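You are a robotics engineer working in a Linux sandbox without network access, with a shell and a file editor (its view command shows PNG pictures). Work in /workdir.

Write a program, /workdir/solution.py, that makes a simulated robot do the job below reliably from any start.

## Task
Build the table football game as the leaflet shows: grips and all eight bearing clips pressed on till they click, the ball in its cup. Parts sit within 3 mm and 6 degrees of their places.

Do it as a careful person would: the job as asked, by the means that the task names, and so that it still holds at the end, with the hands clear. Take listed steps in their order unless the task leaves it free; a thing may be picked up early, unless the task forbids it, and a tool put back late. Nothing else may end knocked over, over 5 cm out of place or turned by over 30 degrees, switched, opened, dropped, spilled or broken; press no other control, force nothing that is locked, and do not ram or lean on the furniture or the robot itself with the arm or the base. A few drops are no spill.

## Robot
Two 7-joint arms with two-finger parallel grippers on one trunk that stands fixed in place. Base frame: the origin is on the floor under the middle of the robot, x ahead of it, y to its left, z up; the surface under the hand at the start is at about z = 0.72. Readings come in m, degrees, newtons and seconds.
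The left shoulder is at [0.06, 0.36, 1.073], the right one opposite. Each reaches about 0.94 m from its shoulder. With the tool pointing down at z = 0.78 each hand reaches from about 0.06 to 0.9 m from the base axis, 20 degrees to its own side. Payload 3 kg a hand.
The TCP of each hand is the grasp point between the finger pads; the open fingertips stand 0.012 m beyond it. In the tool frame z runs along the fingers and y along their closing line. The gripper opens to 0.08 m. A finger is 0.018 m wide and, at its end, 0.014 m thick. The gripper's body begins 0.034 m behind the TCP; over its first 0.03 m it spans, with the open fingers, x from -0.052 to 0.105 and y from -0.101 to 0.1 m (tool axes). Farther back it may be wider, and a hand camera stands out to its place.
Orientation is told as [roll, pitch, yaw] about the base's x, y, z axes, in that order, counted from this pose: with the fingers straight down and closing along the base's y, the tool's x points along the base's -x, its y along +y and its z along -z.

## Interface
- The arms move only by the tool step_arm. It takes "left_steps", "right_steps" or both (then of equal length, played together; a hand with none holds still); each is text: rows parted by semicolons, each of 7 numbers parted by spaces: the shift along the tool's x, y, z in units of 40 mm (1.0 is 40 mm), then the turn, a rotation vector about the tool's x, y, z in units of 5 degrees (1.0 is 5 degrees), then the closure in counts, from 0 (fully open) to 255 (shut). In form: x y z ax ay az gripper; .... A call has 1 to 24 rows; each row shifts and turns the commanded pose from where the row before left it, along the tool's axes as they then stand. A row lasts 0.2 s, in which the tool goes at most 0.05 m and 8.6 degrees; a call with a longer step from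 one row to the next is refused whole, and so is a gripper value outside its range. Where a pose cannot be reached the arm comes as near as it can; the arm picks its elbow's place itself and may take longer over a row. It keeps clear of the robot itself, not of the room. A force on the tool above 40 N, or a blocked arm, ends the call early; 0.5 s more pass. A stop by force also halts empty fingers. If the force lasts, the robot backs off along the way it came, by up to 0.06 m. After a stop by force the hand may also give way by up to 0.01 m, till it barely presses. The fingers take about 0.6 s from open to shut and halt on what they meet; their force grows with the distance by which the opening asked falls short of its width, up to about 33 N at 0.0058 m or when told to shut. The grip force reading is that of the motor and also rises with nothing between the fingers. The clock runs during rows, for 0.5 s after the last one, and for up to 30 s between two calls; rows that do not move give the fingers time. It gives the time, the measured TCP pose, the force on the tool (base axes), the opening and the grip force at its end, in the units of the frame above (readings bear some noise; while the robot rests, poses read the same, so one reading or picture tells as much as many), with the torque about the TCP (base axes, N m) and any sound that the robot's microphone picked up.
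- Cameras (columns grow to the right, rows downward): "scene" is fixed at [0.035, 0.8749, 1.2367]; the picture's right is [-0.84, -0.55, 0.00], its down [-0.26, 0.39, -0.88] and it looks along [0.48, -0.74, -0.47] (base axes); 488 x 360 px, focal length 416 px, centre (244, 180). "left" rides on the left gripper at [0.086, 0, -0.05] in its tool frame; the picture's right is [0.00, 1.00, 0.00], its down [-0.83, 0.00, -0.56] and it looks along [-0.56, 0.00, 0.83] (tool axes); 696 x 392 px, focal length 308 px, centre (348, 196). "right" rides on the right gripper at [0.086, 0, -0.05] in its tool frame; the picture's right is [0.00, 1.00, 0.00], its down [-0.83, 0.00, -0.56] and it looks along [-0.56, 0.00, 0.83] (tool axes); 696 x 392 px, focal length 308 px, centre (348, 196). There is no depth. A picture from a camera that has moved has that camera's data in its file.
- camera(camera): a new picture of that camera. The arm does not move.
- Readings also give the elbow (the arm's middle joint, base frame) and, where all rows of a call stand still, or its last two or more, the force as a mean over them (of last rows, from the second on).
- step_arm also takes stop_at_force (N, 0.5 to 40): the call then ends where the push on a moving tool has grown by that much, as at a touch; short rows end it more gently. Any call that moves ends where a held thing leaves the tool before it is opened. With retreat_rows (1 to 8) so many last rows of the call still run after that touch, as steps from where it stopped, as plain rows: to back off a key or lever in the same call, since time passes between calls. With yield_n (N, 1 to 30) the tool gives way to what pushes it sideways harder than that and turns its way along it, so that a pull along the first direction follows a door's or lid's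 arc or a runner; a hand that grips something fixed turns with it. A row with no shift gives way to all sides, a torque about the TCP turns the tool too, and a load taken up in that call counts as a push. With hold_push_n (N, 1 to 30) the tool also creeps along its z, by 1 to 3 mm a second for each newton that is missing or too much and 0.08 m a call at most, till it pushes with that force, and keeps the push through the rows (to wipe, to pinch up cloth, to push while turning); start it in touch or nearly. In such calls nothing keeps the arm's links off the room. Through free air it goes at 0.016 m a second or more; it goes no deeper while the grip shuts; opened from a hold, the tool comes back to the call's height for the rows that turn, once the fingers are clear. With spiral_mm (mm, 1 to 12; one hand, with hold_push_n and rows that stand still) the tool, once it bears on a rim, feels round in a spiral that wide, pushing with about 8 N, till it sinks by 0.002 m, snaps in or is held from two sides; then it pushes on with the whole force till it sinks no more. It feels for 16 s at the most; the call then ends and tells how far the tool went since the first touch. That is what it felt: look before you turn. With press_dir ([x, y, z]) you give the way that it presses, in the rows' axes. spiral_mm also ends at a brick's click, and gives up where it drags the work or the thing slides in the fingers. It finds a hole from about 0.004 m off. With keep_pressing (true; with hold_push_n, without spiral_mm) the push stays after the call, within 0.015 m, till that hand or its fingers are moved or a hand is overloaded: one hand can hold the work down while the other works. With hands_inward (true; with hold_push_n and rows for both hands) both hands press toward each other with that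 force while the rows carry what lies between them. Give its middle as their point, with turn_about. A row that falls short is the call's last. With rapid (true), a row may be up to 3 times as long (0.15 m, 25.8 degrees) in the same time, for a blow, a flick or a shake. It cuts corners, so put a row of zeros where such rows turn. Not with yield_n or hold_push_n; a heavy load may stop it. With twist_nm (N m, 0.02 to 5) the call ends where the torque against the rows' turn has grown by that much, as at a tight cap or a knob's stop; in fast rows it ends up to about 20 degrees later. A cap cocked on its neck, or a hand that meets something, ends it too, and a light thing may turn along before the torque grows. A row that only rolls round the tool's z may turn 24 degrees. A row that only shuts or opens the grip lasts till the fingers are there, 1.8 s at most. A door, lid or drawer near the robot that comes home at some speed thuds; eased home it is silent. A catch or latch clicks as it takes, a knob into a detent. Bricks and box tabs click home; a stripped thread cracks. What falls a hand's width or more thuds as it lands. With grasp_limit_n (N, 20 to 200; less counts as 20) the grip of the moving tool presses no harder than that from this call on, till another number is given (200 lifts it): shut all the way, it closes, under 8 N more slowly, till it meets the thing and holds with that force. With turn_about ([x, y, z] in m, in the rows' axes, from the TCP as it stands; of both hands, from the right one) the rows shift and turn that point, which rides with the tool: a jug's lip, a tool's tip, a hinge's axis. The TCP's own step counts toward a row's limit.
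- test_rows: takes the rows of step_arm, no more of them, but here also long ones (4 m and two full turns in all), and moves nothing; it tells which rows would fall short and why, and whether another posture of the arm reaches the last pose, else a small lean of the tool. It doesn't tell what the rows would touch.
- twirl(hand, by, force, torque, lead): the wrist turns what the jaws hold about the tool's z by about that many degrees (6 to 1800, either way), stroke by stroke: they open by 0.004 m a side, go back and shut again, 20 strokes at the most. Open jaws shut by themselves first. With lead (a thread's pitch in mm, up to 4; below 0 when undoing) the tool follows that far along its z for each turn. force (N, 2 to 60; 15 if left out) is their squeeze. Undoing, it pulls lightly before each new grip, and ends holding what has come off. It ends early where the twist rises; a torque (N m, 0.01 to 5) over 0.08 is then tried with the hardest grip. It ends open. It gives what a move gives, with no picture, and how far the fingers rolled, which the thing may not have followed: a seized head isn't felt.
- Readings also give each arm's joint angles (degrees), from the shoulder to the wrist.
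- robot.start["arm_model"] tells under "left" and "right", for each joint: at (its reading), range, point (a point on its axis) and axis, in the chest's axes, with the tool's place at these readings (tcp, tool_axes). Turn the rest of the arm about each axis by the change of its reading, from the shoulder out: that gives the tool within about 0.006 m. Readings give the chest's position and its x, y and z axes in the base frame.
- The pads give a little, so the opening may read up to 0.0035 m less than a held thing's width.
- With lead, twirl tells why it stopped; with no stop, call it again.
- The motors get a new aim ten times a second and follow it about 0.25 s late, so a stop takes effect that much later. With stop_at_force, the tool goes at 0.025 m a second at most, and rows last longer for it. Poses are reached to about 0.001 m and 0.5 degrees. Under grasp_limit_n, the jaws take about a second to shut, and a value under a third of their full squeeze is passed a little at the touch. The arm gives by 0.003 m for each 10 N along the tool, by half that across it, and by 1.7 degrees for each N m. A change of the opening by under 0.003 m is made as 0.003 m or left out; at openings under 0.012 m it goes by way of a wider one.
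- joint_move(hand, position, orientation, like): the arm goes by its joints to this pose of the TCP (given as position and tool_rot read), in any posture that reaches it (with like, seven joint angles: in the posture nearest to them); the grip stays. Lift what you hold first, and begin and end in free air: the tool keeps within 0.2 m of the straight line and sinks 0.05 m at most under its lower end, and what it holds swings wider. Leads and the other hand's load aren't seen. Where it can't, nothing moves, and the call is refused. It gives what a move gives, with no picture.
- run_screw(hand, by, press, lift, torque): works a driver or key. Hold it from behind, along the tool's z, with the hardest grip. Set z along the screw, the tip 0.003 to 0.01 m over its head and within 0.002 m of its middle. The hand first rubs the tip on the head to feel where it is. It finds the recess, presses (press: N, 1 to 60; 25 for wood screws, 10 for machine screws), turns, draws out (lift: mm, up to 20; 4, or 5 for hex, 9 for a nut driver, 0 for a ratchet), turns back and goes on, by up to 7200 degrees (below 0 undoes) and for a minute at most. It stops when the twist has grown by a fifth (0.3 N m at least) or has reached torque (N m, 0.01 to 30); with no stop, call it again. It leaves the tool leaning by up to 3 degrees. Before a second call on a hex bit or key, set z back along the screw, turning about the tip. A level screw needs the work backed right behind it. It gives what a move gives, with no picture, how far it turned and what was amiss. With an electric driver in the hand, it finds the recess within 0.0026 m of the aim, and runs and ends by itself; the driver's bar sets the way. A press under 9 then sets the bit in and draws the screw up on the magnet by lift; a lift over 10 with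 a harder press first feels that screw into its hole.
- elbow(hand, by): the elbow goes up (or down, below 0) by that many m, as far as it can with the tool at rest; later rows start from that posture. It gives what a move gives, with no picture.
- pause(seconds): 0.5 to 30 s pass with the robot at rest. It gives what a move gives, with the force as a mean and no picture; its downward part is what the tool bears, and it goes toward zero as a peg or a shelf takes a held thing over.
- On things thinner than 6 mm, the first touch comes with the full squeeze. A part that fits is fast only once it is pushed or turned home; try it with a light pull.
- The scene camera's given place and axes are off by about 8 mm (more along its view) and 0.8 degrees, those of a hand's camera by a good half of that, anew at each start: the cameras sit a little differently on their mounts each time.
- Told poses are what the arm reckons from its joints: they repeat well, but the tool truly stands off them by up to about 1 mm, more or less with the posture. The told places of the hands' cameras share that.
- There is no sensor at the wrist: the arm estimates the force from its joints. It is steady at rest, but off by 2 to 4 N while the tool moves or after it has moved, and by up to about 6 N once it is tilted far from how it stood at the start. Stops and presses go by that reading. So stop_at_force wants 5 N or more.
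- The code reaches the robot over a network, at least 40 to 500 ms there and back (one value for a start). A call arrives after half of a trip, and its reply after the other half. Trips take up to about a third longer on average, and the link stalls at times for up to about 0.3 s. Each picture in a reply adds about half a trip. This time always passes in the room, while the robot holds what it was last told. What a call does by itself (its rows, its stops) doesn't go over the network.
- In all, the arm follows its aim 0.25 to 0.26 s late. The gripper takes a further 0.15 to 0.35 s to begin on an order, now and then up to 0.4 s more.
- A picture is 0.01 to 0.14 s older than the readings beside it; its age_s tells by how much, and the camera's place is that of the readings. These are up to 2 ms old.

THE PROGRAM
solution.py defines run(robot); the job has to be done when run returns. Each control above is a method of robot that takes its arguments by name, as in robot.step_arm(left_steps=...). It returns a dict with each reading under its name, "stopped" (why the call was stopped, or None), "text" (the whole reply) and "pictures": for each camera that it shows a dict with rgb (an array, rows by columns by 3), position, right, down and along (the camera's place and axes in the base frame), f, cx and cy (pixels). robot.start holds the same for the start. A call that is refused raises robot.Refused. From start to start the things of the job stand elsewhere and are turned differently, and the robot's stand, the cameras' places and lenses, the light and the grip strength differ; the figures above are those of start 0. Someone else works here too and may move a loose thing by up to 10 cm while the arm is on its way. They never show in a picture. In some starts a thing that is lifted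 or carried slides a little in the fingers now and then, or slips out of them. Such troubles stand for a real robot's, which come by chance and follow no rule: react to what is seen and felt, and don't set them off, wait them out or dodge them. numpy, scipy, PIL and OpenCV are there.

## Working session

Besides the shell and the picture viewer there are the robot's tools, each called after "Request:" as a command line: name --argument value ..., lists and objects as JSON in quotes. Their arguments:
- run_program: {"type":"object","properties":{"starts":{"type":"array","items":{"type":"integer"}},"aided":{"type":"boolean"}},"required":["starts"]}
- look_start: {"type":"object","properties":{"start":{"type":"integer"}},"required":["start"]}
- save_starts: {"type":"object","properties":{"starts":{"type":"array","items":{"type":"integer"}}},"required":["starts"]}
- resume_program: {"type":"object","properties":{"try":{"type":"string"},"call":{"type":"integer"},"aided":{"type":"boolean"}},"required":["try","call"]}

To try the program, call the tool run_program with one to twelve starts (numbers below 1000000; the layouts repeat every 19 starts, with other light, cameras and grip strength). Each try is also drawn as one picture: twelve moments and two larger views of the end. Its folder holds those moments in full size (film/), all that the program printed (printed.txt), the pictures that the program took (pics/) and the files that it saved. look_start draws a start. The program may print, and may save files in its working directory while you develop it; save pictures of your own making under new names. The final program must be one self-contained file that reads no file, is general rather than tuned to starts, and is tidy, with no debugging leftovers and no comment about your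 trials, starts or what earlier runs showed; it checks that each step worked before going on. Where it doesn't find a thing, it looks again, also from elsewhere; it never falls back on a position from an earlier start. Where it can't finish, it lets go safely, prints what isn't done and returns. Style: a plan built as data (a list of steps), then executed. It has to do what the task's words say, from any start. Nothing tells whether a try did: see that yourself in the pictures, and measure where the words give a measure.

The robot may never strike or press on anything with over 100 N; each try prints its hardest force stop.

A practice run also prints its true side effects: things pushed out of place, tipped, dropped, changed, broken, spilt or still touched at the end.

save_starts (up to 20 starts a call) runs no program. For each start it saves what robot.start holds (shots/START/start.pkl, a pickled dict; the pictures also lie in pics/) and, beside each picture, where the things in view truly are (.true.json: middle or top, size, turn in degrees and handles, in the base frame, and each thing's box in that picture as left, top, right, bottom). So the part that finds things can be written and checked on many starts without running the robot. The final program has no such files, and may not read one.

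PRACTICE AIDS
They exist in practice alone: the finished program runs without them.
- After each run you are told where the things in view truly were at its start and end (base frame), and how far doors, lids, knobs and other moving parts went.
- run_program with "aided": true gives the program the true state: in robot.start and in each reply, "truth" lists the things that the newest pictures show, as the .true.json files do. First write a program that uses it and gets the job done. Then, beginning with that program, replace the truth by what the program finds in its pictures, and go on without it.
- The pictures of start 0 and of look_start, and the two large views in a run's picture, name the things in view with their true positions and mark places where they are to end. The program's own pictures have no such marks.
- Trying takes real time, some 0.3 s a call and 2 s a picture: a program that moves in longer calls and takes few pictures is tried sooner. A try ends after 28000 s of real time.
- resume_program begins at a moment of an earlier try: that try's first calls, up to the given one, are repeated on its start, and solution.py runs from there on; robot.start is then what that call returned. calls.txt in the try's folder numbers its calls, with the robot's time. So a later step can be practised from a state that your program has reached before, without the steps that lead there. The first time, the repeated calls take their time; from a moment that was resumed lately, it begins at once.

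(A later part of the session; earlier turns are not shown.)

```bash
cd /workdir; cat dev/harness.py dev/off.py dev/t_plan.py dev/tr.sh dev/ctx.sh; ls runs | tail -20; ls runs/021_start6
```

```text
"""dev only: records calls and replies; replays a recording up to a call for resume_program"""
import pickle,time,os,json,numpy as np,cv2
KNOWN={'stopped','text','t','pictures','truth'}
class Rec:
    def __init__(s,robot):
        s.robot=robot; s.start=robot.start; s.Refused=robot.Refused; s.n=0; s.log=[]; s.f=open('trace.txt','w'); s.keep(('start',{},robot.start))
    def keep(s,e):
        name,a,r=e
        if isinstance(r,dict):
            r=dict(r); r['pictures']={k:dict(p,rgb=cv2.imencode('.png',p['rgb'])[1]) for k,p in (r.get('pictures') or {}).items() if k!='scene' or name!='start'}
        with open('rec.pkl','ab') as f: pickle.dump((name,a,r),f)
    def note(s,*a):
        print(*a,file=s.f,flush=True)
    def __getattr__(s,name):
        def call(**a):
            s.n+=1
            try: r=getattr(s.robot,name)(**a)
            except s.Refused as e:
                s.keep((name,a,str(e))); s.note(s.n,name,'REFUSED',e); raise
            s.keep((name,a,r))
            if name!='camera':
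                sides=[h for h in('left','right') if h+'_steps' in a or a.get('hand')==h] or ['left','right']
                opt={k:v for k,v in a.items() if not k.endswith('steps') and k not in('hand','position','orientation','like')}
                s.note(s.n,name,opt or '','t%.1f'%r['t'],*[f"{h[0]} p{np.round(np.array(r[h+'_position'])*1000,1).tolist()} r{r[h+'_tool_rot']} F{r[h+'_contact_force']} w{r[h+'_grip_width']*1000:.1f}" for h in sides],r.get('stopped') or '',*[f'{k}={v}' for k,v in r.items() if k not in KNOWN and not k.startswith(('left','right','chest'))])
            else: s.note(s.n,'camera',a['camera'])
            return r
        return call
def load(folder):
    out=[]
    with open(folder+'/rec.pkl','rb') as f:
        while True:
            try: name,a,r=pickle.load(f)
            except EOFError: return out
            out.append((name,a,r))
def unpack(r):
    return dict(r,pictures={k:dict(p,rgb=cv2.imdecode(p['rgb'],1)) for k,p in r['pictures'].items()})
class End(BaseException): pass
class Replay:
    """feeds the recorded replies up to call `upto`, then goes live (or raises End)"""
    def __init__(s,folder,upto=None,live=None):
        s.log=load(folder); s.n=0; s.upto=len(s.log)-1 if upto is None else upto; s.live=live; s.start=unpack(s.log[0][2])
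        s.Refused=live.Refused if live else type('Refused',(Exception,),{})
    def __getattr__(s,name):
        def call(**a):
            s.n+=1
            if s.n>s.upto:
                if s.live is None: raise End()
                return getattr(s.live,name)(**a)
            nm,b,r=s.log[s.n]
            if nm!=name: print('REPLAY DIVERGED at',s.n,nm,name); raise End()
            if isinstance(r,str): raise s.Refused(r)
            return unpack(r)
        return call
def attach(sol,rec):
    import off
    def log(*a): rec.note('   #',*[np.round(x,4 if np.abs(x).max()<1.2 else 2).tolist() if isinstance(x,np.ndarray) else (round(x,4) if isinstance(x,float) else x) for x in a])
    def show(view,things,name): cv2.imwrite(f'v{rec.count():03d}_{name}.jpg',off.draw(view,things,scale=2,creases=False)[::-1,::-1])
    sol.log,sol.show=log,show
class Quiet:
    pass
def start(robot,sol,folder=None,upto=None):
    rep=Replay(folder,upto,robot) if folder else None
    rec=Rec(rep or robot); rec.count=lambda: rec.n
    attach(sol,rec); return rec

def save(shop,rec,extra=None):
    st=dict(shop={k:v for k,v in shop.__dict__.items() if k not in('hands','readings','robot','last_trip','bad_trips')},
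            readings={k:v for k,v in shop.readings.items() if k!='pictures'},
            hands=[{k:v for k,v in h.__dict__.items() if k not in('robot','readings','chain')} for h in shop.hands],extra=extra)
    pickle.dump(st,open(f'state_{rec.n}.pkl','wb')); rec.note('   @ state',rec.n)
def restore(robot,sol,folder,n,cls=None):
    import glob
    folder=glob.glob(f'/workdir/runs/{folder}*')[0]
    st=pickle.load(open(f'{folder}/state_{n}.pkl','rb'))
    rec=start(robot,sol); rec.n=n; rec.start=dict(st['readings'],pictures={})
    shop=(cls or sol.Workshop)(rec); shop.__dict__.update(st['shop'])
    for h,d in zip(shop.hands,st['hands']): h.__dict__.update(d)
    return shop,rec,st['extra']
import sys,pickle,glob,time; sys.path.insert(0,'/workdir/dev')
from sol import *
from mont import mont
np.set_printoptions(precision=3,suppress=True,linewidth=200)
def survey(s): return pickle.load(open(glob.glob(f'/workdir/runs/00[89]_start{s}/log.pkl')[0],'rb'))
def tcp(r,side): return pose(r[side+'_position'])@turn('xyz',*r[side+'_tool_rot'])@DOWN
def view_of(e,fix=np.eye(4)):
    side,r,p,t=e
    return View(p,fix,[(fingers_model(r[side+'_grip_width']),tcp(r,side))])
def draw(view, things, scale=2, creases=True, gamma=0.8):
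    im = (255 * (view.image[:, :, ::-1] / 255.) ** gamma).astype(np.uint8)
    im = cv2.resize(im, None, fx=scale, fy=scale, interpolation=cv2.INTER_CUBIC)
    for k, (shape, T) in enumerate(things):
        o = view.outline(shape, T, things[:k] + things[k + 1:], spacing=2.5, creases=creases)
        for uv, p in zip(o.pixels, o.paints):
            cv2.circle(im, tuple(int(v) for v in ((uv + 0.5) * scale - 0.5) * 16), 10, (0, 255, 255) if p[0] != p[1] else (255, 0, 255), -1, cv2.LINE_AA, 4)
    return im
def showmaps(v):
    im=np.full(v.image.shape,110.)
    for n,c in dict(red=(0,0,255),blue=(255,60,0),green=(0,200,0),wood=(60,170,220),black=(0,0,0),white=(255,255,255)).items():
        im+=v.colours[n][...,None]*(np.array(c)-110.)
    im[v.covered(v.hand)]*=0.6
    return np.clip(im,0,255).astype(np.uint8)
def residuals(view,shape,T,others,scale=2,reach=4,creases=False):
    im = (255 * (view.image[:, :, ::-1] / 255.) ** 0.8).astype(np.uint8)
    im = cv2.resize(im, None, fx=scale, fy=scale, interpolation=cv2.INTER_CUBIC)
    o=view.search(view.outline(shape,T,others,creases=creases),reach)
    for uv,n,d,s in zip(o.pixels,o.normals,o.offsets,o.strength):
        P=lambda p: tuple(int(v) for v in ((p + 0.5) * scale - 0.5) * 16)
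        c=(255,0,255) if s<6 else (0,255,0) if abs(d)<0.6 else (0,255,255) if abs(d)<1.2 else (0,0,255)
        cv2.circle(im,P(uv),14,c,-1,cv2.LINE_AA,4)
        if s>=6 and abs(d)>0.6: cv2.line(im,P(uv),P(uv+n*d*4),c,1,cv2.LINE_AA,4)
    return im
def recall(folder,n,state):
    """(shop, hand, view) for camera call n of a recorded run; state = (folder,n) of a saved state"""
    import harness,sol
    st=pickle.load(open(glob.glob(f'/workdir/runs/{state[0]}*/state_{state[1]}.pkl')[0],'rb'))
    L=harness.load(glob.glob(f'/workdir/runs/{folder}*')[0])
    last=max(int(l.split()[0]) for l in open(glob.glob(f'/workdir/runs/{folder}*/trace.txt')[0]) if l[0].isdigit())
    k=len(L)-1-(last-n)
    class R: start=dict(st['readings']); Refused=Exception
    shop=Workshop(R); shop.__dict__.update(st['shop'])
    for h,d in zip(shop.hands,st['hands']): h.__dict__.update(d)
    for name,a,r in L[1:k+1]:
        if isinstance(r,dict): shop.readings.update({x:y for x,y in r.items() if x!='pictures'})
    name,a,r=L[k]; hand=shop.hands[a['camera']=='right']
    return shop,hand,hand.view(harness.unpack(r)['pictures'][hand.side])
def states(folder):
    return sorted(int(f.split('_')[-1][:-4]) for f in glob.glob(glob.glob(f'/workdir/runs/{folder}*')[0]+'/state_*.pkl'))
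_L={}
def shop_at(folder,n,cls=None):
    """Builder with the last state saved before call n, readings up to n; plus hand and view if n is a camera call"""
    import harness,sol
    path=glob.glob(f'/workdir/runs/{folder}*')[0]
    k0=max([k for k in states(folder) if k<=n] or [states(folder)[0]])
    st=pickle.load(open(f'{path}/state_{k0}.pkl','rb'))
    if path not in _L: _L[path]=harness.load(path)
    L=_L[path]
    last=max(int(l.split()[0]) for l in open(path+'/trace.txt') if l[0].isdigit())
    k=len(L)-1-(last-n)
    class R: start=dict(st['readings']); Refused=Exception
    shop=(cls or Builder)(R); shop.__dict__.update(st['shop'])
    for h,d in zip(shop.hands,st['hands']): h.__dict__.update(d)
    for name,a,r in L[1:k+1]:
        if isinstance(r,dict): shop.readings.update({x:y for x,y in r.items() if x!='pictures'})
    name,a,r=L[k]
    if name!='camera': return shop,None,None
    hand=shop.hands[a['camera']=='right']
    return shop,hand,hand.view(harness.unpack(r)['pictures'][hand.side])
def cams(folder):
    return [int(l.split()[0]) for l in open(glob.glob(f'/workdir/runs/{folder}*/trace.txt')[0]) if l[0].isdigit() and l.split()[1]=='camera']
def wire(im,view,pts,color=(0,255,255),scale=1):
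    pts=np.array(pts); P=np.vstack([np.linspace(a,b,40) for a,b in zip(pts,np.roll(pts,-1,0))])
    uv,d=view.project(P)
    for p in uv[d>0.03]: cv2.circle(im,tuple(int(x) for x in np.clip((p+.5)*scale,-1e4,1e4)),1,color,-1)
"""offline: plans every step on the detected worlds"""
import sys; sys.path.insert(0,'/workdir/dev')
from top import *
from multiprocessing import Pool
cv2.setNumThreads(1)
class R:
    Refused=Exception
    def __init__(s,n): s.start=pickle.load(open(f'/workdir/shots/{n}/start.pkl','rb'))
class Dry(Builder):
    out=''
    def search(s,enough,rounds=2): pass
    def take(s,hand,thing,grasp):
        s.cost=s.pick_costs([thing.T],[Way(0,hand,grasp)],s.relief(thing))[0,0]
        s.things.remove(thing); hand.held=Load(thing.kind,thing.team,inv(grasp.shut),thing.score,0,grasp); return True
    def set_down(s,hand,place):
        l=hand.held; hand.held=None; s.things.append(Thing(l.kind,l.team,place,l.score)); s.out+=f' <{l.kind[:2]}{s.cost:.1f}>'
def plan(W,n=0):
    shop=Dry(R(n)); shop.frame=W[0]; shop.things=[t for t in W[1:] if t.kind not in LOOSE]; shop.note([t for t in W[1:] if t.kind in LOOSE]); t0=time.time()
    for step in PLAN:
        try:
            if step.action=='make_room': shop.make_room(step)
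            if not step.kind: continue
            way=shop.fetch(step); way.hand.held=None; shop.built[step]=Thing(step.kind,step.team,seats(step)[0][0])
            if shop.cost>2.2 or way.cost>2.2: shop.out+=f' {step.kind[:2]}{shop.cost:.1f}/{way.cost:.1f}'
        except Trouble as e: shop.out+=f' [{e}]'
    return f'{time.time()-t0:.0f}s'+shop.out
def one(n): return f'{n}: '+plan(world(n),n)
if __name__=='__main__':
    with Pool(2) as p:
        for l in p.imap(one,[int(a) for a in sys.argv[1:]] or range(19)): print(l,flush=True)
# usage: tr.sh folder from [to]
awk -v a=$2 -v b=${3:-99999} '/^[0-9]/{n=$1} n>=a && n<=b' /workdir/runs/$1*/trace.txt | sed "s/step_arm/s/; s/joint_move/J/; s/, /,/g; s/{'stop_at_force': \([0-9]*\)}/saf\1/; s/stopped in row \([0-9]*\) ([a-z]* hand): the force on the tool changed.*/TOUCH\1/" | cut -c1-${4:-200}
# usage: ctx.sh folder [before] [width] : lines before each TROUBLE
grep -B${2:-8} 'TROUBLE' /workdir/runs/$1*/trace.txt | sed "s/step_arm/s/; s/joint_move/J/; s/, /,/g; s/{'stop_at_force': \([0-9]*\)}/saf\1/; s/stopped in row \([0-9]*\) ([a-z]* hand): the force on the tool changed.*/TOUCH\1/" | cut -c1-${3:-170}
016_start0
017_start0
018_start0
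019_start0
020_start1
020_start2
020_start3
020_start4
021_start10
021_start11
021_start12
021_start13
021_start14
021_start15
021_start16
021_start5
021_start6
021_start7
021_start8
021_start9
calls.txt
film
film.png
pics
printed.txt
rec.pkl
sol_used.py
solution.py
state_1011.pkl
state_1073.pkl
state_142.pkl
state_164.pkl
state_208.pkl
state_228.pkl
state_246.pkl
state_266.pkl
state_284.pkl
state_326.pkl
state_356.pkl
state_396.pkl
state_435.pkl
state_468.pkl
state_512.pkl
state_712.pkl
state_870.pkl
state_88.pkl
state_911.pkl
state_964.pkl
trace.txt
v048_again.jpg
v056_again.jpg
v064_again.jpg
v072_again.jpg
v080_again.jpg
v088_again.jpg
v091_grip.jpg
v095_load.jpg
v1011_seated.jpg
v1018_grip.jpg
v1022_load.jpg
v1027_load.jpg
v1031_frame.jpg
v1034_load.jpg
v104_grip.jpg
v110_clip.jpg
v114_load.jpg
v123_clip.jpg
v129_clip.jpg
v133_load.jpg
v142_clip.jpg
v146_goal.jpg
v150_load.jpg
v155_frame.jpg
v155_load.jpg
v164_seated.jpg
v170_goal.jpg
v174_load.jpg
v183_goal.jpg
v187_goal.jpg
v191_load.jpg
v196_frame.jpg
v196_load.jpg
v208_seated.jpg
v214_keeper.jpg
v218_load.jpg
v223_frame.jpg
v223_load.jpg
v228_seated.jpg
v232_striker.jpg
v236_load.jpg
v241_frame.jpg
v241_load.jpg
v246_seated.jpg
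v252_striker.jpg
v256_load.jpg
v261_frame.jpg
v261_load.jpg
v266_seated.jpg
v270_keeper.jpg
v274_load.jpg
v279_frame.jpg
v279_load.jpg
v284_seated.jpg
v288_clip.jpg
v292_load.jpg
v302_again.jpg
v305_clip.jpg
v309_load.jpg
v314_frame.jpg
v314_load.jpg
v326_seated.jpg
v332_clip.jpg
v336_load.jpg
v341_frame.jpg
v341_load.jpg
v356_seated.jpg
v362_clip.jpg
v366_load.jpg
v371_frame.jpg
v371_load.jpg
v396_seated.jpg
v400_clip.jpg
v404_load.jpg
v409_frame.jpg
v409_load.jpg
v435_seated.jpg
v441_clip.jpg
v445_load.jpg
v450_frame.jpg
v450_load.jpg
v468_seated.jpg
v472_clip.jpg
v476_load.jpg
v486_again.jpg
v489_clip.jpg
v493_load.jpg
v498_frame.jpg
v498_load.jpg
v512_seated.jpg
v518_clip.jpg
v522_clip.jpg
v526_ring.jpg
v532_clip.jpg
v539_again.jpg
v542_clip.jpg
v546_load.jpg
v555_clip.jpg
v557_clip.jpg
v561_load.jpg
v566_frame.jpg
v566_load.jpg
v626_clip.jpg
v633_again.jpg
v636_clip.jpg
v640_load.jpg
v645_frame.jpg
v645_load.jpg
v705_clip.jpg
v712_again.jpg
v715_clip.jpg
v719_load.jpg
v724_frame.jpg
v724_load.jpg
v784_clip.jpg
v791_again.jpg
v794_clip.jpg
v798_load.jpg
v803_frame.jpg
v803_load.jpg
v863_clip.jpg
v870_again.jpg
v873_grip.jpg
v877_load.jpg
v882_load.jpg
v886_frame.jpg
v889_load.jpg
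v911_seated.jpg
v918_grip.jpg
v922_load.jpg
v927_load.jpg
v931_frame.jpg
v934_load.jpg
v964_seated.jpg
v971_grip.jpg
v975_load.jpg
v980_load.jpg
v984_frame.jpg
v987_load.jpg
```

```bash
cd /workdir; for f in runs/020_* runs/021_* runs/019_*; do echo "== $f"; grep -n 'TROUBLE\|thud' $f/trace.txt | sed 's/step_arm/s/; s/joint_move/J/' | cut -c1-150 | head -8; done; cat runs/021_start6/printed.txt | tail -40 | cut -c1-220
```

```text
== runs/020_start1
652:   # TROUBLE press clip clip on the red striker rod at the wall without the cup the fingers did not shut on the clip as they should
701:   # TROUBLE press clip clip on the blue keeper rod at the wall without the cup there is no room to take the clip
737:   # TROUBLE press clip clip on the blue keeper rod at the wall without the cup there is no room to take the clip
== runs/020_start2
157:   # TROUBLE lower goal red goal something is in the way of the goal
184:   # TROUBLE lower goal red goal the hand met something on its way to the goal
342:   # TROUBLE lay rod blue striker the striker does not go in
1052:   # TROUBLE straighten on the red keeper rod the rod does not stay straight
== runs/020_start3
373:   # TROUBLE press clip clip on the red keeper rod at the cup's wall the clip does not go in
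401:   # TROUBLE press clip clip on the red keeper rod at the cup's wall the fingers did not shut on the clip as they should
1093:   # TROUBLE place ball ball the ball does not go in
== runs/020_start4
192:   # TROUBLE lower goal blue goal the right arm was stopped: stopped (right hand): the held thing left the tool; the commanded pose is now the mea
430:   # TROUBLE lower goal blue goal no goal is to be seen
887:   # TROUBLE press clip clip on the blue keeper rod at the wall without the cup J was refused: it found no way there; nothing moved
== runs/021_start10
952:   # TROUBLE press grip blue grip on the blue keeper rod the grip met something
== runs/021_start11
96:79 s  t147.5 l p[399.9, 279.6, 735.5] r[0.0, 0.1, -45.0] F[1.3, 0.9, 0.0] w36.5  heard=thud, thud
155:   # TROUBLE make room the fingers did not shut on the clip as they should
187:149 s  t268.0 l p[404.7, 279.6, 735.9] r[-0.1, 9.9, 0.0] F[1.3, -0.2, 0.4] w29.4  heard=thud
188:150 s  t269.6 l p[403.5, 280.0, 828.7] r[-0.1, 9.9, 0.0] F[1.8, 0.4, -1.5] w29.4  heard=thud
626:   # TROUBLE press clip clip on the red striker rod at the wall without the cup there is no room to take the clip
694:   # TROUBLE press clip clip on the red striker rod at the wall without the cup there is no room to take the clip
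718:   # TROUBLE press clip clip on the blue keeper rod at the wall without the cup there is no room to take the clip
727:   # TROUBLE press clip clip on the blue keeper rod at the wall without the cup there is no room to take the clip
== runs/021_start12
129:107 J  t206.9 l p[334.0, 216.6, 891.5] r[-0.1, 9.7, -47.8] F[0.6, -1.2, -0.9] w0.0 stopped (left hand): the held thing left the tool; the commande
130:   # TROUBLE make room the left arm was stopped: stopped (left hand): the held thing left the tool; the commanded pose is now the measured one
825:   # TROUBLE press clip clip on the blue keeper rod at the wall without the cup the clip does not go in
934:   # TROUBLE press clip clip on the blue keeper rod at the wall without the cup the clip does not go in
== runs/021_start13
224:184 s  t381.8 r p[340.3, -39.4, 736.1] r[0.0, -14.9, -135.1] F[-1.3, 0.4, 0.1] w36.4  heard=thud
225:185 s  t383.6 r p[340.5, -39.8, 829.2] r[0.0, -14.8, -135.1] F[-0.7, -0.9, -0.9] w36.4  heard=thud
246:201 s  t421.2 r p[380.0, -140.4, 734.0] r[0.1, 0.1, 179.8] F[0.0, -1.1, -0.6] w33.3  heard=thud
247:202 s  t422.9 r p[379.1, -140.1, 827.2] r[0.1, 0.1, 179.8] F[-0.3, -0.1, -1.9] w33.3  heard=thud
311:   # TROUBLE lower goal blue goal the fingers did not shut on the goal as they should
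1044:   # TROUBLE press clip clip on the red striker rod at the wall without the cup the clip could not be taken
1466:   # TROUBLE press clip clip on the red striker rod at the wall without the cup the clip could not be taken
1872:   # TROUBLE press clip clip on the blue keeper rod at the wall without the cup the clip could not be taken
== runs/021_start14
139:   # TROUBLE lower goal red goal the goal has slipped out
876:   # TROUBLE lower goal red goal the goal could not be taken
1328:   # TROUBLE press clip clip on the red striker rod at the wall without the cup the fingers did not shut on the clip as they should
1464:   # TROUBLE press clip clip on the blue keeper rod at the wall without the cup the clip does not go in
1472:1135 s  t2369.3 l p[300.9, -90.3, 736.3] r[0.0, 12.1, -0.1] F[0.5, 1.1, 2.5] w30.4  heard=thud, thud
1647:   # TROUBLE press clip clip on the blue keeper rod at the wall without the cup the clip could not be taken
== runs/021_start15
== runs/021_start16
== runs/021_start5
320:   # TROUBLE press clip clip on the red keeper rod at the cup's wall the fingers did not shut on the clip as they should
== runs/021_start6
396:295 J  t527.3 l p[493.6, 239.6, 870.3] r[0.3, 0.3, -34.6] F[-0.5, 0.4, -0.8] w0.0 stopped (left hand): the held thing left the tool; the commanded
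397:   # TROUBLE press clip clip on the red keeper rod at the cup's wall the left arm was stopped: stopped (left hand): the held thing left the tool; 
645:479 J  t775.6 r p[617.1, -259.8, 870.5] r[-0.2, 0.1, 49.1] F[-0.4, 1.7, 0.2] w0.0 stopped (right hand): the held thing left the tool; the commande
646:   # TROUBLE press clip clip on the blue striker rod at the wall without the cup the right arm was stopped: stopped (right hand): the held thing l
832:   # TROUBLE press clip clip on the red striker rod at the wall without the cup the clip does not go in
937:   # TROUBLE press clip clip on the red striker rod at the wall without the cup the clip does not go in
1044:   # TROUBLE press clip clip on the blue keeper rod at the wall without the cup the clip does not go in
1149:   # TROUBLE press clip clip on the blue keeper rod at the wall without the cup the clip does not go in
== runs/021_start7
== runs/021_start8
196:   # TROUBLE lower goal blue goal the fingers did not shut on the goal as they should
== runs/021_start9
== runs/019_start0
215:   # TROUBLE lower goal blue goal the goal does not go in
249:192 J  t324.2 l p[641.2, -102.9, 869.5] r[-0.2, -0.1, 174.4] F[-1.0, 0.4, -0.7] w5.0 stopped (left hand): the held thing left the tool; the comman
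250:   # TROUBLE lower goal blue goal the left arm was stopped: stopped (left hand): the held thing left the tool; the commanded pose is now the measu
578:   # TROUBLE lower goal blue goal the goal could not be taken
1000:   # TROUBLE lower goal blue goal the goal could not be taken
1370:   # TROUBLE lower goal blue goal the goal could not be taken
press clip clip on the red keeper rod at the cup's wall: the left arm was stopped: stopped (left hand): the held thing left the tool; the commanded pose is now the measured one
press clip clip on the blue striker rod at the wall without the cup: the right arm was stopped: stopped (right hand): the held thing left the tool; the commanded pose is now the measured one
press clip clip on the red striker rod at the wall without the cup: the clip does not go in
press clip clip on the red striker rod at the wall without the cup: the clip does not go in
GAVE UP at 15 press clip clip on the red striker rod at the wall without the cup
press clip clip on the blue keeper rod at the wall without the cup: the clip does not go in
press clip clip on the blue keeper rod at the wall without the cup: the clip does not go in
GAVE UP at 16 press clip clip on the blue keeper rod at the wall without the cup
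press grip blue grip on the blue keeper rod: the right hand fell short by 14 mm (None)
press grip blue grip on the blue keeper rod: the right hand fell short by 13 mm (None)
GAVE UP at 20 press grip blue grip on the blue keeper rod
calls 1073 t 1582 cpu 153 real 2438
```

```bash
cd /workdir; export OMP_NUM_THREADS=1 OPENBLAS_NUM_THREADS=1; cat dev/bias.py; python dev/bias.py 021 2>&1 | cut -c1-220 | head -60; grep -h 'seated' runs/021_*/trace.txt | awk '{k=$3; if(!(k in n)){mn[k]=9}; n[k]++; if($4<mn[k])mn[k]=$4; s[k]+=$4} END{for(k in n)print k,n[k],mn[k],s[k]/n[k]}'
```

```text
import sys,re,glob,numpy as np
for f in sorted(sum((glob.glob(f'/workdir/runs/{a}*/trace.txt') for a in sys.argv[1:]),[])):
    E={'l':[],'r':[]}; first=False; cal={}
    for l in open(f):
        m=re.search(r' ([lr]) p\[.*?\] r\[(.*?)\]',l)
        if m and l[0].isdigit(): side=m[1]; rot=[float(x) for x in m[2].split(',')]
        m=re.search(r'# calibrated (\w+) (\d) \[(.*?)\] .* (\S+)$',l)
        if m: cal[m[1][0]]=f"{m[2]}v {np.round([float(x) for x in m[3].split(',')],1).tolist()} w{float(m[4]):.1f}"
        if '# take' in l: first=True
        m=re.search(r'# load clip .* true\[(.*?)\] tilt0',l)
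        if m and first:
            v=np.array([float(x) for x in m[1].split(',')]); a=np.radians(rot[2]); c,s=np.cos(a),np.sin(a)
            E[side].append([-(c*v[0]+s*v[1]),-s*v[0]+c*v[1],rot[1]])
        if '# load' in l: first=False
    for s in 'lr':
        e=np.array(E[s]).reshape(-1,3); print(f.split('/')[-2][4:],s,cal.get(s),'x',e[:,0].round(1).tolist(),'y %.1f'%e[:,1].mean() if len(e) else '')
start10 l 4v [-0.7, 0.3, 5.0, 4.6, 5.2, -2.0] w1.9 x [0.0, -0.3, -1.7, 1.6] y -0.1
start10 r 4v [-5.4, -0.6, 3.1, -1.6, -1.4, 2.0] w1.9 x [-1.2, -0.8, -0.3] y -0.2
start11 l 4v [-1.4, -0.9, 1.0, 6.3, -2.0, 0.7] w1.1 x [-1.3] y -0.1
start11 r 4v [-1.5, 2.6, 9.0, 1.3, -6.6, -6.1] w1.8 x [0.2, 0.4, 0.6, -0.9] y 0.2
start12 l 4v [1.3, -3.1, 1.0, 7.6, 4.0, -0.4] w0.8 x [0.2, -0.6] y 0.1
start12 r 4v [-2.3, -1.9, -3.9, -1.2, -6.4, 4.2] w1.1 x [0.1, 1.9, 0.9, 0.8, 0.0, -1.1, 0.3] y -0.2
start13 l 4v [3.1, -3.8, -3.0, -5.2, -2.8, 4.6] w2.6 x [1.6] y 0.4
start13 r 4v [-1.3, 3.5, -0.6, 5.6, 6.5, 5.7] w1.3 x [0.4, -0.4, 0.0, 0.7, -0.5] y -0.1
start14 l 4v [-2.2, 0.4, -2.9, -7.1, 0.4, 0.8] w3.5 x [] 
start14 r 4v [-5.5, -0.6, -4.7, -2.2, -0.3, -0.3] w1.9 x [0.3, -0.0, -0.0, -0.1, -0.0, -0.3] y 0.2
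start15 l 4v [4.4, -1.7, 0.3, 0.1, 4.1, -2.8] w1.5 x [] 
start15 r 4v [2.5, -0.6, 3.1, -0.8, 8.0, -15.1] w3.1 x [-0.8, -0.4, -0.1, -0.2, 0.7] y -0.0
start16 l 4v [1.4, -1.0, -6.1, 5.4, 3.7, -1.1] w2.1 x [] 
start16 r 4v [8.7, -1.3, -7.5, 6.8, -5.6, 6.7] w1.2 x [-0.5, 0.6, 0.1, -0.8] y 0.1
start5 l 4v [-0.9, 1.9, -3.2, 11.8, -2.0, -10.6] w1.9 x [] 
start5 r 4v [4.5, -0.8, -7.5, -4.3, -5.4, -10.8] w1.6 x [-2.5, -0.7, -0.3, -1.0, -0.8] y -0.4
start6 l 4v [4.8, 2.2, -8.9, 6.8, 1.9, 1.8] w1.7 x [] 
start6 r 4v [1.8, -0.2, -4.9, 0.5, -0.2, 7.4] w1.8 x [-3.9, 0.4, 0.4, -0.1, -0.3] y 0.2
start7 l 4v [0.1, -6.1, -3.0, -2.7, 9.3, -3.6] w2.1 x [0.9] y -0.5
start7 r 4v [-2.2, -0.3, -6.0, 1.8, 2.2, 3.3] w1.6 x [-0.2, -0.3, -2.0, 0.1, -1.6, -1.1] y 0.2
start8 l 4v [1.6, -1.5, -0.9, -1.6, 11.0, 0.8] w1.5 x [-0.5] y -0.2
start8 r 4v [4.2, 0.7, -1.5, 2.4, -5.6, -5.1] w1.4 x [-0.1, -4.4, -0.1, -1.0, -1.1, -0.4] y -0.2
start9 l 4v [1.1, 2.9, -0.2, 6.8, 3.9, -1.0] w1.1 x [0.6, 1.2, -2.0] y -0.0
start9 r 4v [5.6, -6.4, -1.8, 0.4, 1.3, -1.7] w1.5 x [0.2, -0.1, -0.6, -0.2] y -0.1
clip 88 0.14 0.733409
ball 10 0.95 0.974
striker 24 0.77 0.832917
goal 23 0.49 0.760435
grip 47 0.59 0.914468
keeper 24 0.73 0.810833
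```

```bash
cd /workdir; export OMP_NUM_THREADS=1 OPENBLAS_NUM_THREADS=1; cat dev/enters.py; python dev/enters.py 021 2>&1 | cut -c1-260 | head -40; grep -H 'seated \(goal\|grip\)' runs/021_*/trace.txt | awk '$5<0.72' | cut -c1-160;  grep -H 'seated clip' runs/021_*/trace.txt | awk '$5<0.5' | cut -c1-160
```

```text
import sys,re,glob
for f in sorted(sum((glob.glob(f'/workdir/runs/{a}*/trace.txt') for a in sys.argv[1:]),[])):
    out={};side='';rot=''
    for l in open(f):
        l=re.sub(r"np.float64\((.*?)\)",r"\1",l)
        m=re.search(r'## STEP (\d+) (\w+) (\w+)',l)
        if m: key=m[1]+m[3][:2]
        m=re.search(r' ([lr]) p\[.*?\] r\[(.*?)\]',l)
        if m and l[0].isdigit(): side=m[1]; rot=[round(float(x)) for x in m[2].split(',')]
        m=re.search(r'# enter \((.*?)\) h(\S+) \[(.*?)\]',l)
        if m: out.setdefault(key,[]).append((side,rot,[round(float(x),1) for x in m[1].split(',')],m[2],[round(float(x),1) for x in m[3].split(',')]))
    print(f.split('/')[-2],' | '.join(f"{k}{v[-1][0]} "+(f"n{len(v)} {v[-1][2]} " if len(v)>1 else '')+f"h{v[-1][3]} {v[-1][4]}".replace(' ','',9).replace('[',' [') for k,v in out.items()))
021_start10 2gor n2 [-0.4, 0.0] h0.5 [0.6,-0.0] | 3gol n2 [-0.4, 0.0] h0.8 [-0.8,0.1] | 5ror h0.5 [-1.0,-0.2] | 6ror h0.7 [-0.1,-0.2] | 7rol h0.7 [0.5,-0.4] | 8rol h0.2 [1.0,-0.1] | 9clr h1.3 [0.7,0.2] | 10clr n2 [0.0, 0.9] h1.8 [-0.2,0.5] | 11cll h2.3 [-0.5,-
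021_start11 2gor n2 [1.3, 1.0] h0.2 [0.9,0.3] | 3gol n2 [1.3, 1.0] h-1.4 [1.3,0.5] | 5ror h-0.8 [0.1,1.0] | 6ror h0.3 [0.0,0.3] | 7rol h-2.0 [-0.1,0.7] | 8rol h0.6 [-0.5,-0.0] | 9clr h1.1 [0.4,0.0] | 10clr h2.1 [0.2,-0.1] | 11clr n4 [1.5, 0.0] h1.7 [1.3,0.0] |
021_start12 2gol n4 [-0.4, -1.0] h2.3 [-0.9,-1.0] | 3gor n3 [1.3, -1.0] h-0.4 [1.6,-1.3] | 5ror h-0.3 [0.7,-0.3] | 6ror h-0.6 [0.1,0.3] | 7rol h1.3 [0.1,-0.2] | 8rol h0.3 [-0.5,-0.4] | 9clr h1.5 [-0.2,0.2] | 10clr h3.6 [-0.3,0.2] | 11clr n5 [-1.5, 0.0] h1.4 [-
021_start13 2gor h0.3 [0.6,0.3] | 3gol n4 [2.6, 0.0] h0.1 [1.1,-0.2] | 5ror h0.2 [-0.2,0.4] | 6ror h0.4 [-0.3,0.0] | 7rol h0.6 [-0.5,0.0] | 8rol h0.5 [-0.6,0.3] | 9cll h2.1 [-0.2,0.0] | 10cll n8 [-1.5, 0.9] h2.1 [-1.8,0.4] | 11cll n12 [2.9, 0.0] h1.8 [2.5,0.3]
021_start14 3gor n3 [-0.4, 1.0] h-0.2 [-0.4,0.9] | 5ror h0.3 [-0.7,-0.1] | 6ror h0.6 [-0.1,-0.3] | 7rol h0.5 [0.7,-0.4] | 8rol h1.0 [1.3,-0.5] | 9cll n6 [1.5, 0.9] h3.7 [1.4,0.7] | 10cll h2.5 [-0.4,-0.2] | 11clr n2 [0.0, 0.9] h1.6 [-0.1,0.5] | 12cll h2.4 [-0.7
021_start15 2gor h0.5 [1.5,0.1] | 3gol h0.1 [1.0,-0.1] | 5ror h0.1 [-0.5,0.0] | 6ror h-0.3 [0.2,0.1] | 7rol h0.7 [0.3,0.0] | 8rol h0.6 [0.8,-0.3] | 9clr h2.0 [0.0,-0.6] | 10cll h1.7 [-0.4,0.0] | 11cll n8 [-1.5, 0.9] h1.7 [-1.2,1.1] | 12clr n5 [-1.5, 0.0] h1.7 
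021_start16 2gor n2 [-0.4, 0.0] h0.1 [-0.1,-0.1] | 3gol n3 [-0.4, 1.0] h0.2 [-0.6,1.5] | 5ror h0.3 [-0.5,-0.3] | 6ror h-0.2 [-0.2,0.1] | 7rol h1.4 [0.3,0.4] | 8rol h1.5 [0.3,0.1] | 9cll n4 [1.5, 0.0] h2.2 [0.7,0.2] | 10cll h3.1 [-0.1,0.8] | 11clr h1.8 [0.1,-0.
021_start5 2gor n2 [-0.4, 0.0] h-1.1 [-0.1,0.4] | 3gol n5 [-0.4, 0.0] h1.2 [0.8,0.2] | 5ror h0.7 [-0.8,-1.0] | 6ror h1.5 [-0.3,-0.5] | 7rol h0.4 [0.0,-0.3] | 8rol h-2.7 [0.4,0.2] | 9clr h4.5 [-0.3,0.2] | 10cll h1.7 [0.5,-0.0] | 11clr h2.2 [-0.3,-0.3] | 12cll h
021_start6 2gor n2 [-0.4, 0.0] h0.3 [0.2,0.3] | 3gol n3 [-1.2, 0.0] h0.6 [-2.0,-0.2] | 5ror h0.4 [-0.4,-0.5] | 6ror h1.0 [-0.7,-0.1] | 7rol h0.2 [0.4,-0.2] | 8rol h-0.0 [0.7,0.2] | 9cll h1.7 [0.9,0.1] | 10clr h2.0 [0.0,-0.1] | 11cll n5 [-1.5, 0.0] h-0.1 [-1.5,
021_start7 2gor n2 [-0.4, 0.0] h0.5 [-0.2,0.4] | 3gol n2 [-0.4, 0.0] h0.2 [-1.0,0.5] | 5ror h0.9 [-0.2,0.1] | 6ror h0.3 [-0.1,0.2] | 7rol h0.4 [0.3,0.4] | 8rol h-0.2 [0.9,-0.1] | 9cll h2.0 [-0.5,0.3] | 10cll h2.0 [0.7,0.0] | 11cll h1.5 [0.2,-0.5] | 12cll h2.0 
021_start8 2gor n3 [-1.2, 0.0] h0.5 [-0.6,0.4] | 3gol n7 [-0.4, -1.8] h0.3 [0.6,-2.1] | 5ror h0.6 [-0.4,0.2] | 6ror h0.7 [-0.3,-0.2] | 7rol h1.0 [-0.1,0.1] | 8rol h0.3 [-0.0,0.2] | 9cll n4 [1.5, 0.0] h2.8 [1.2,0.2] | 10cll n4 [1.5, 0.0] h1.5 [1.7,0.2] | 11cll 
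021_start9 2gor h-1.0 [1.2,0.3] | 3gol n3 [1.3, -1.0] h0.7 [0.7,-0.4] | 5ror h1.2 [-0.7,-0.4] | 6ror h0.9 [-0.5,-0.6] | 7rol h0.7 [0.7,-0.0] | 8rol h0.3 [0.7,-0.5] | 9cll h2.3 [-0.4,0.0] | 10cll n5 [-1.5, 0.0] h-1.0 [-2.2,-0.2] | 11cll n5 [-1.5, 0.0] h5.3 [-0.
runs/021_start10/trace.txt:   # seated goal 0.49 191 [1.33, 0.35, 0.06, -0.15, 13.34, 0.22]
runs/021_start12/trace.txt:   # seated goal 0.69 169 [0.7, -1.39, 0.58, 5.14, 31.72, -8.97]
runs/021_start12/trace.txt:   # seated grip 0.70 124 [1.44, -1.18, -0.53, -4.64, -0.34, -4.91]
runs/021_start13/trace.txt:   # seated goal 0.64 235 [0.45, -0.05, 0.31, 2.13, 28.65, -3.99]
runs/021_start15/trace.txt:   # seated goal 0.68 173 [0.81, 1.53, 0.8, -1.78, 31.7, 11.56]
runs/021_start5/trace.txt:   # seated goal 0.53 172 [0.09, 0.95, 0.54, -3.35, 14.06, -4.18]
runs/021_start7/trace.txt:   # seated grip 0.71 103 [-0.11, -0.26, 0.1, 1.93, 2.27, 4.15]
runs/021_start8/trace.txt:   # seated goal 0.62 271 [0.33, -0.97, 1.24, -17.99, 40.6, 18.18]
runs/021_start9/trace.txt:   # seated goal 0.64 259 [0.12, 0.53, 0.28, 1.89, 40.88, 6.68]
runs/021_start9/trace.txt:   # seated grip 0.59 107 [-0.51, -0.16, 0.31, -0.54, 1.29, -5.83]
runs/021_start10/trace.txt:   # seated clip 0.14 108 [1.74, -1.29, -0.01, 0.37, 3.69, 7.59]
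runs/021_start14/trace.txt:   # seated clip 0.39 98 [0.15, -2.38, -0.14, 1.4, -3.93, 10.5]
runs/021_start8/trace.txt:   # seated clip 0.42 135 [-0.39, 0.73, -0.33, 0.37, -2.73, 3.18]
```

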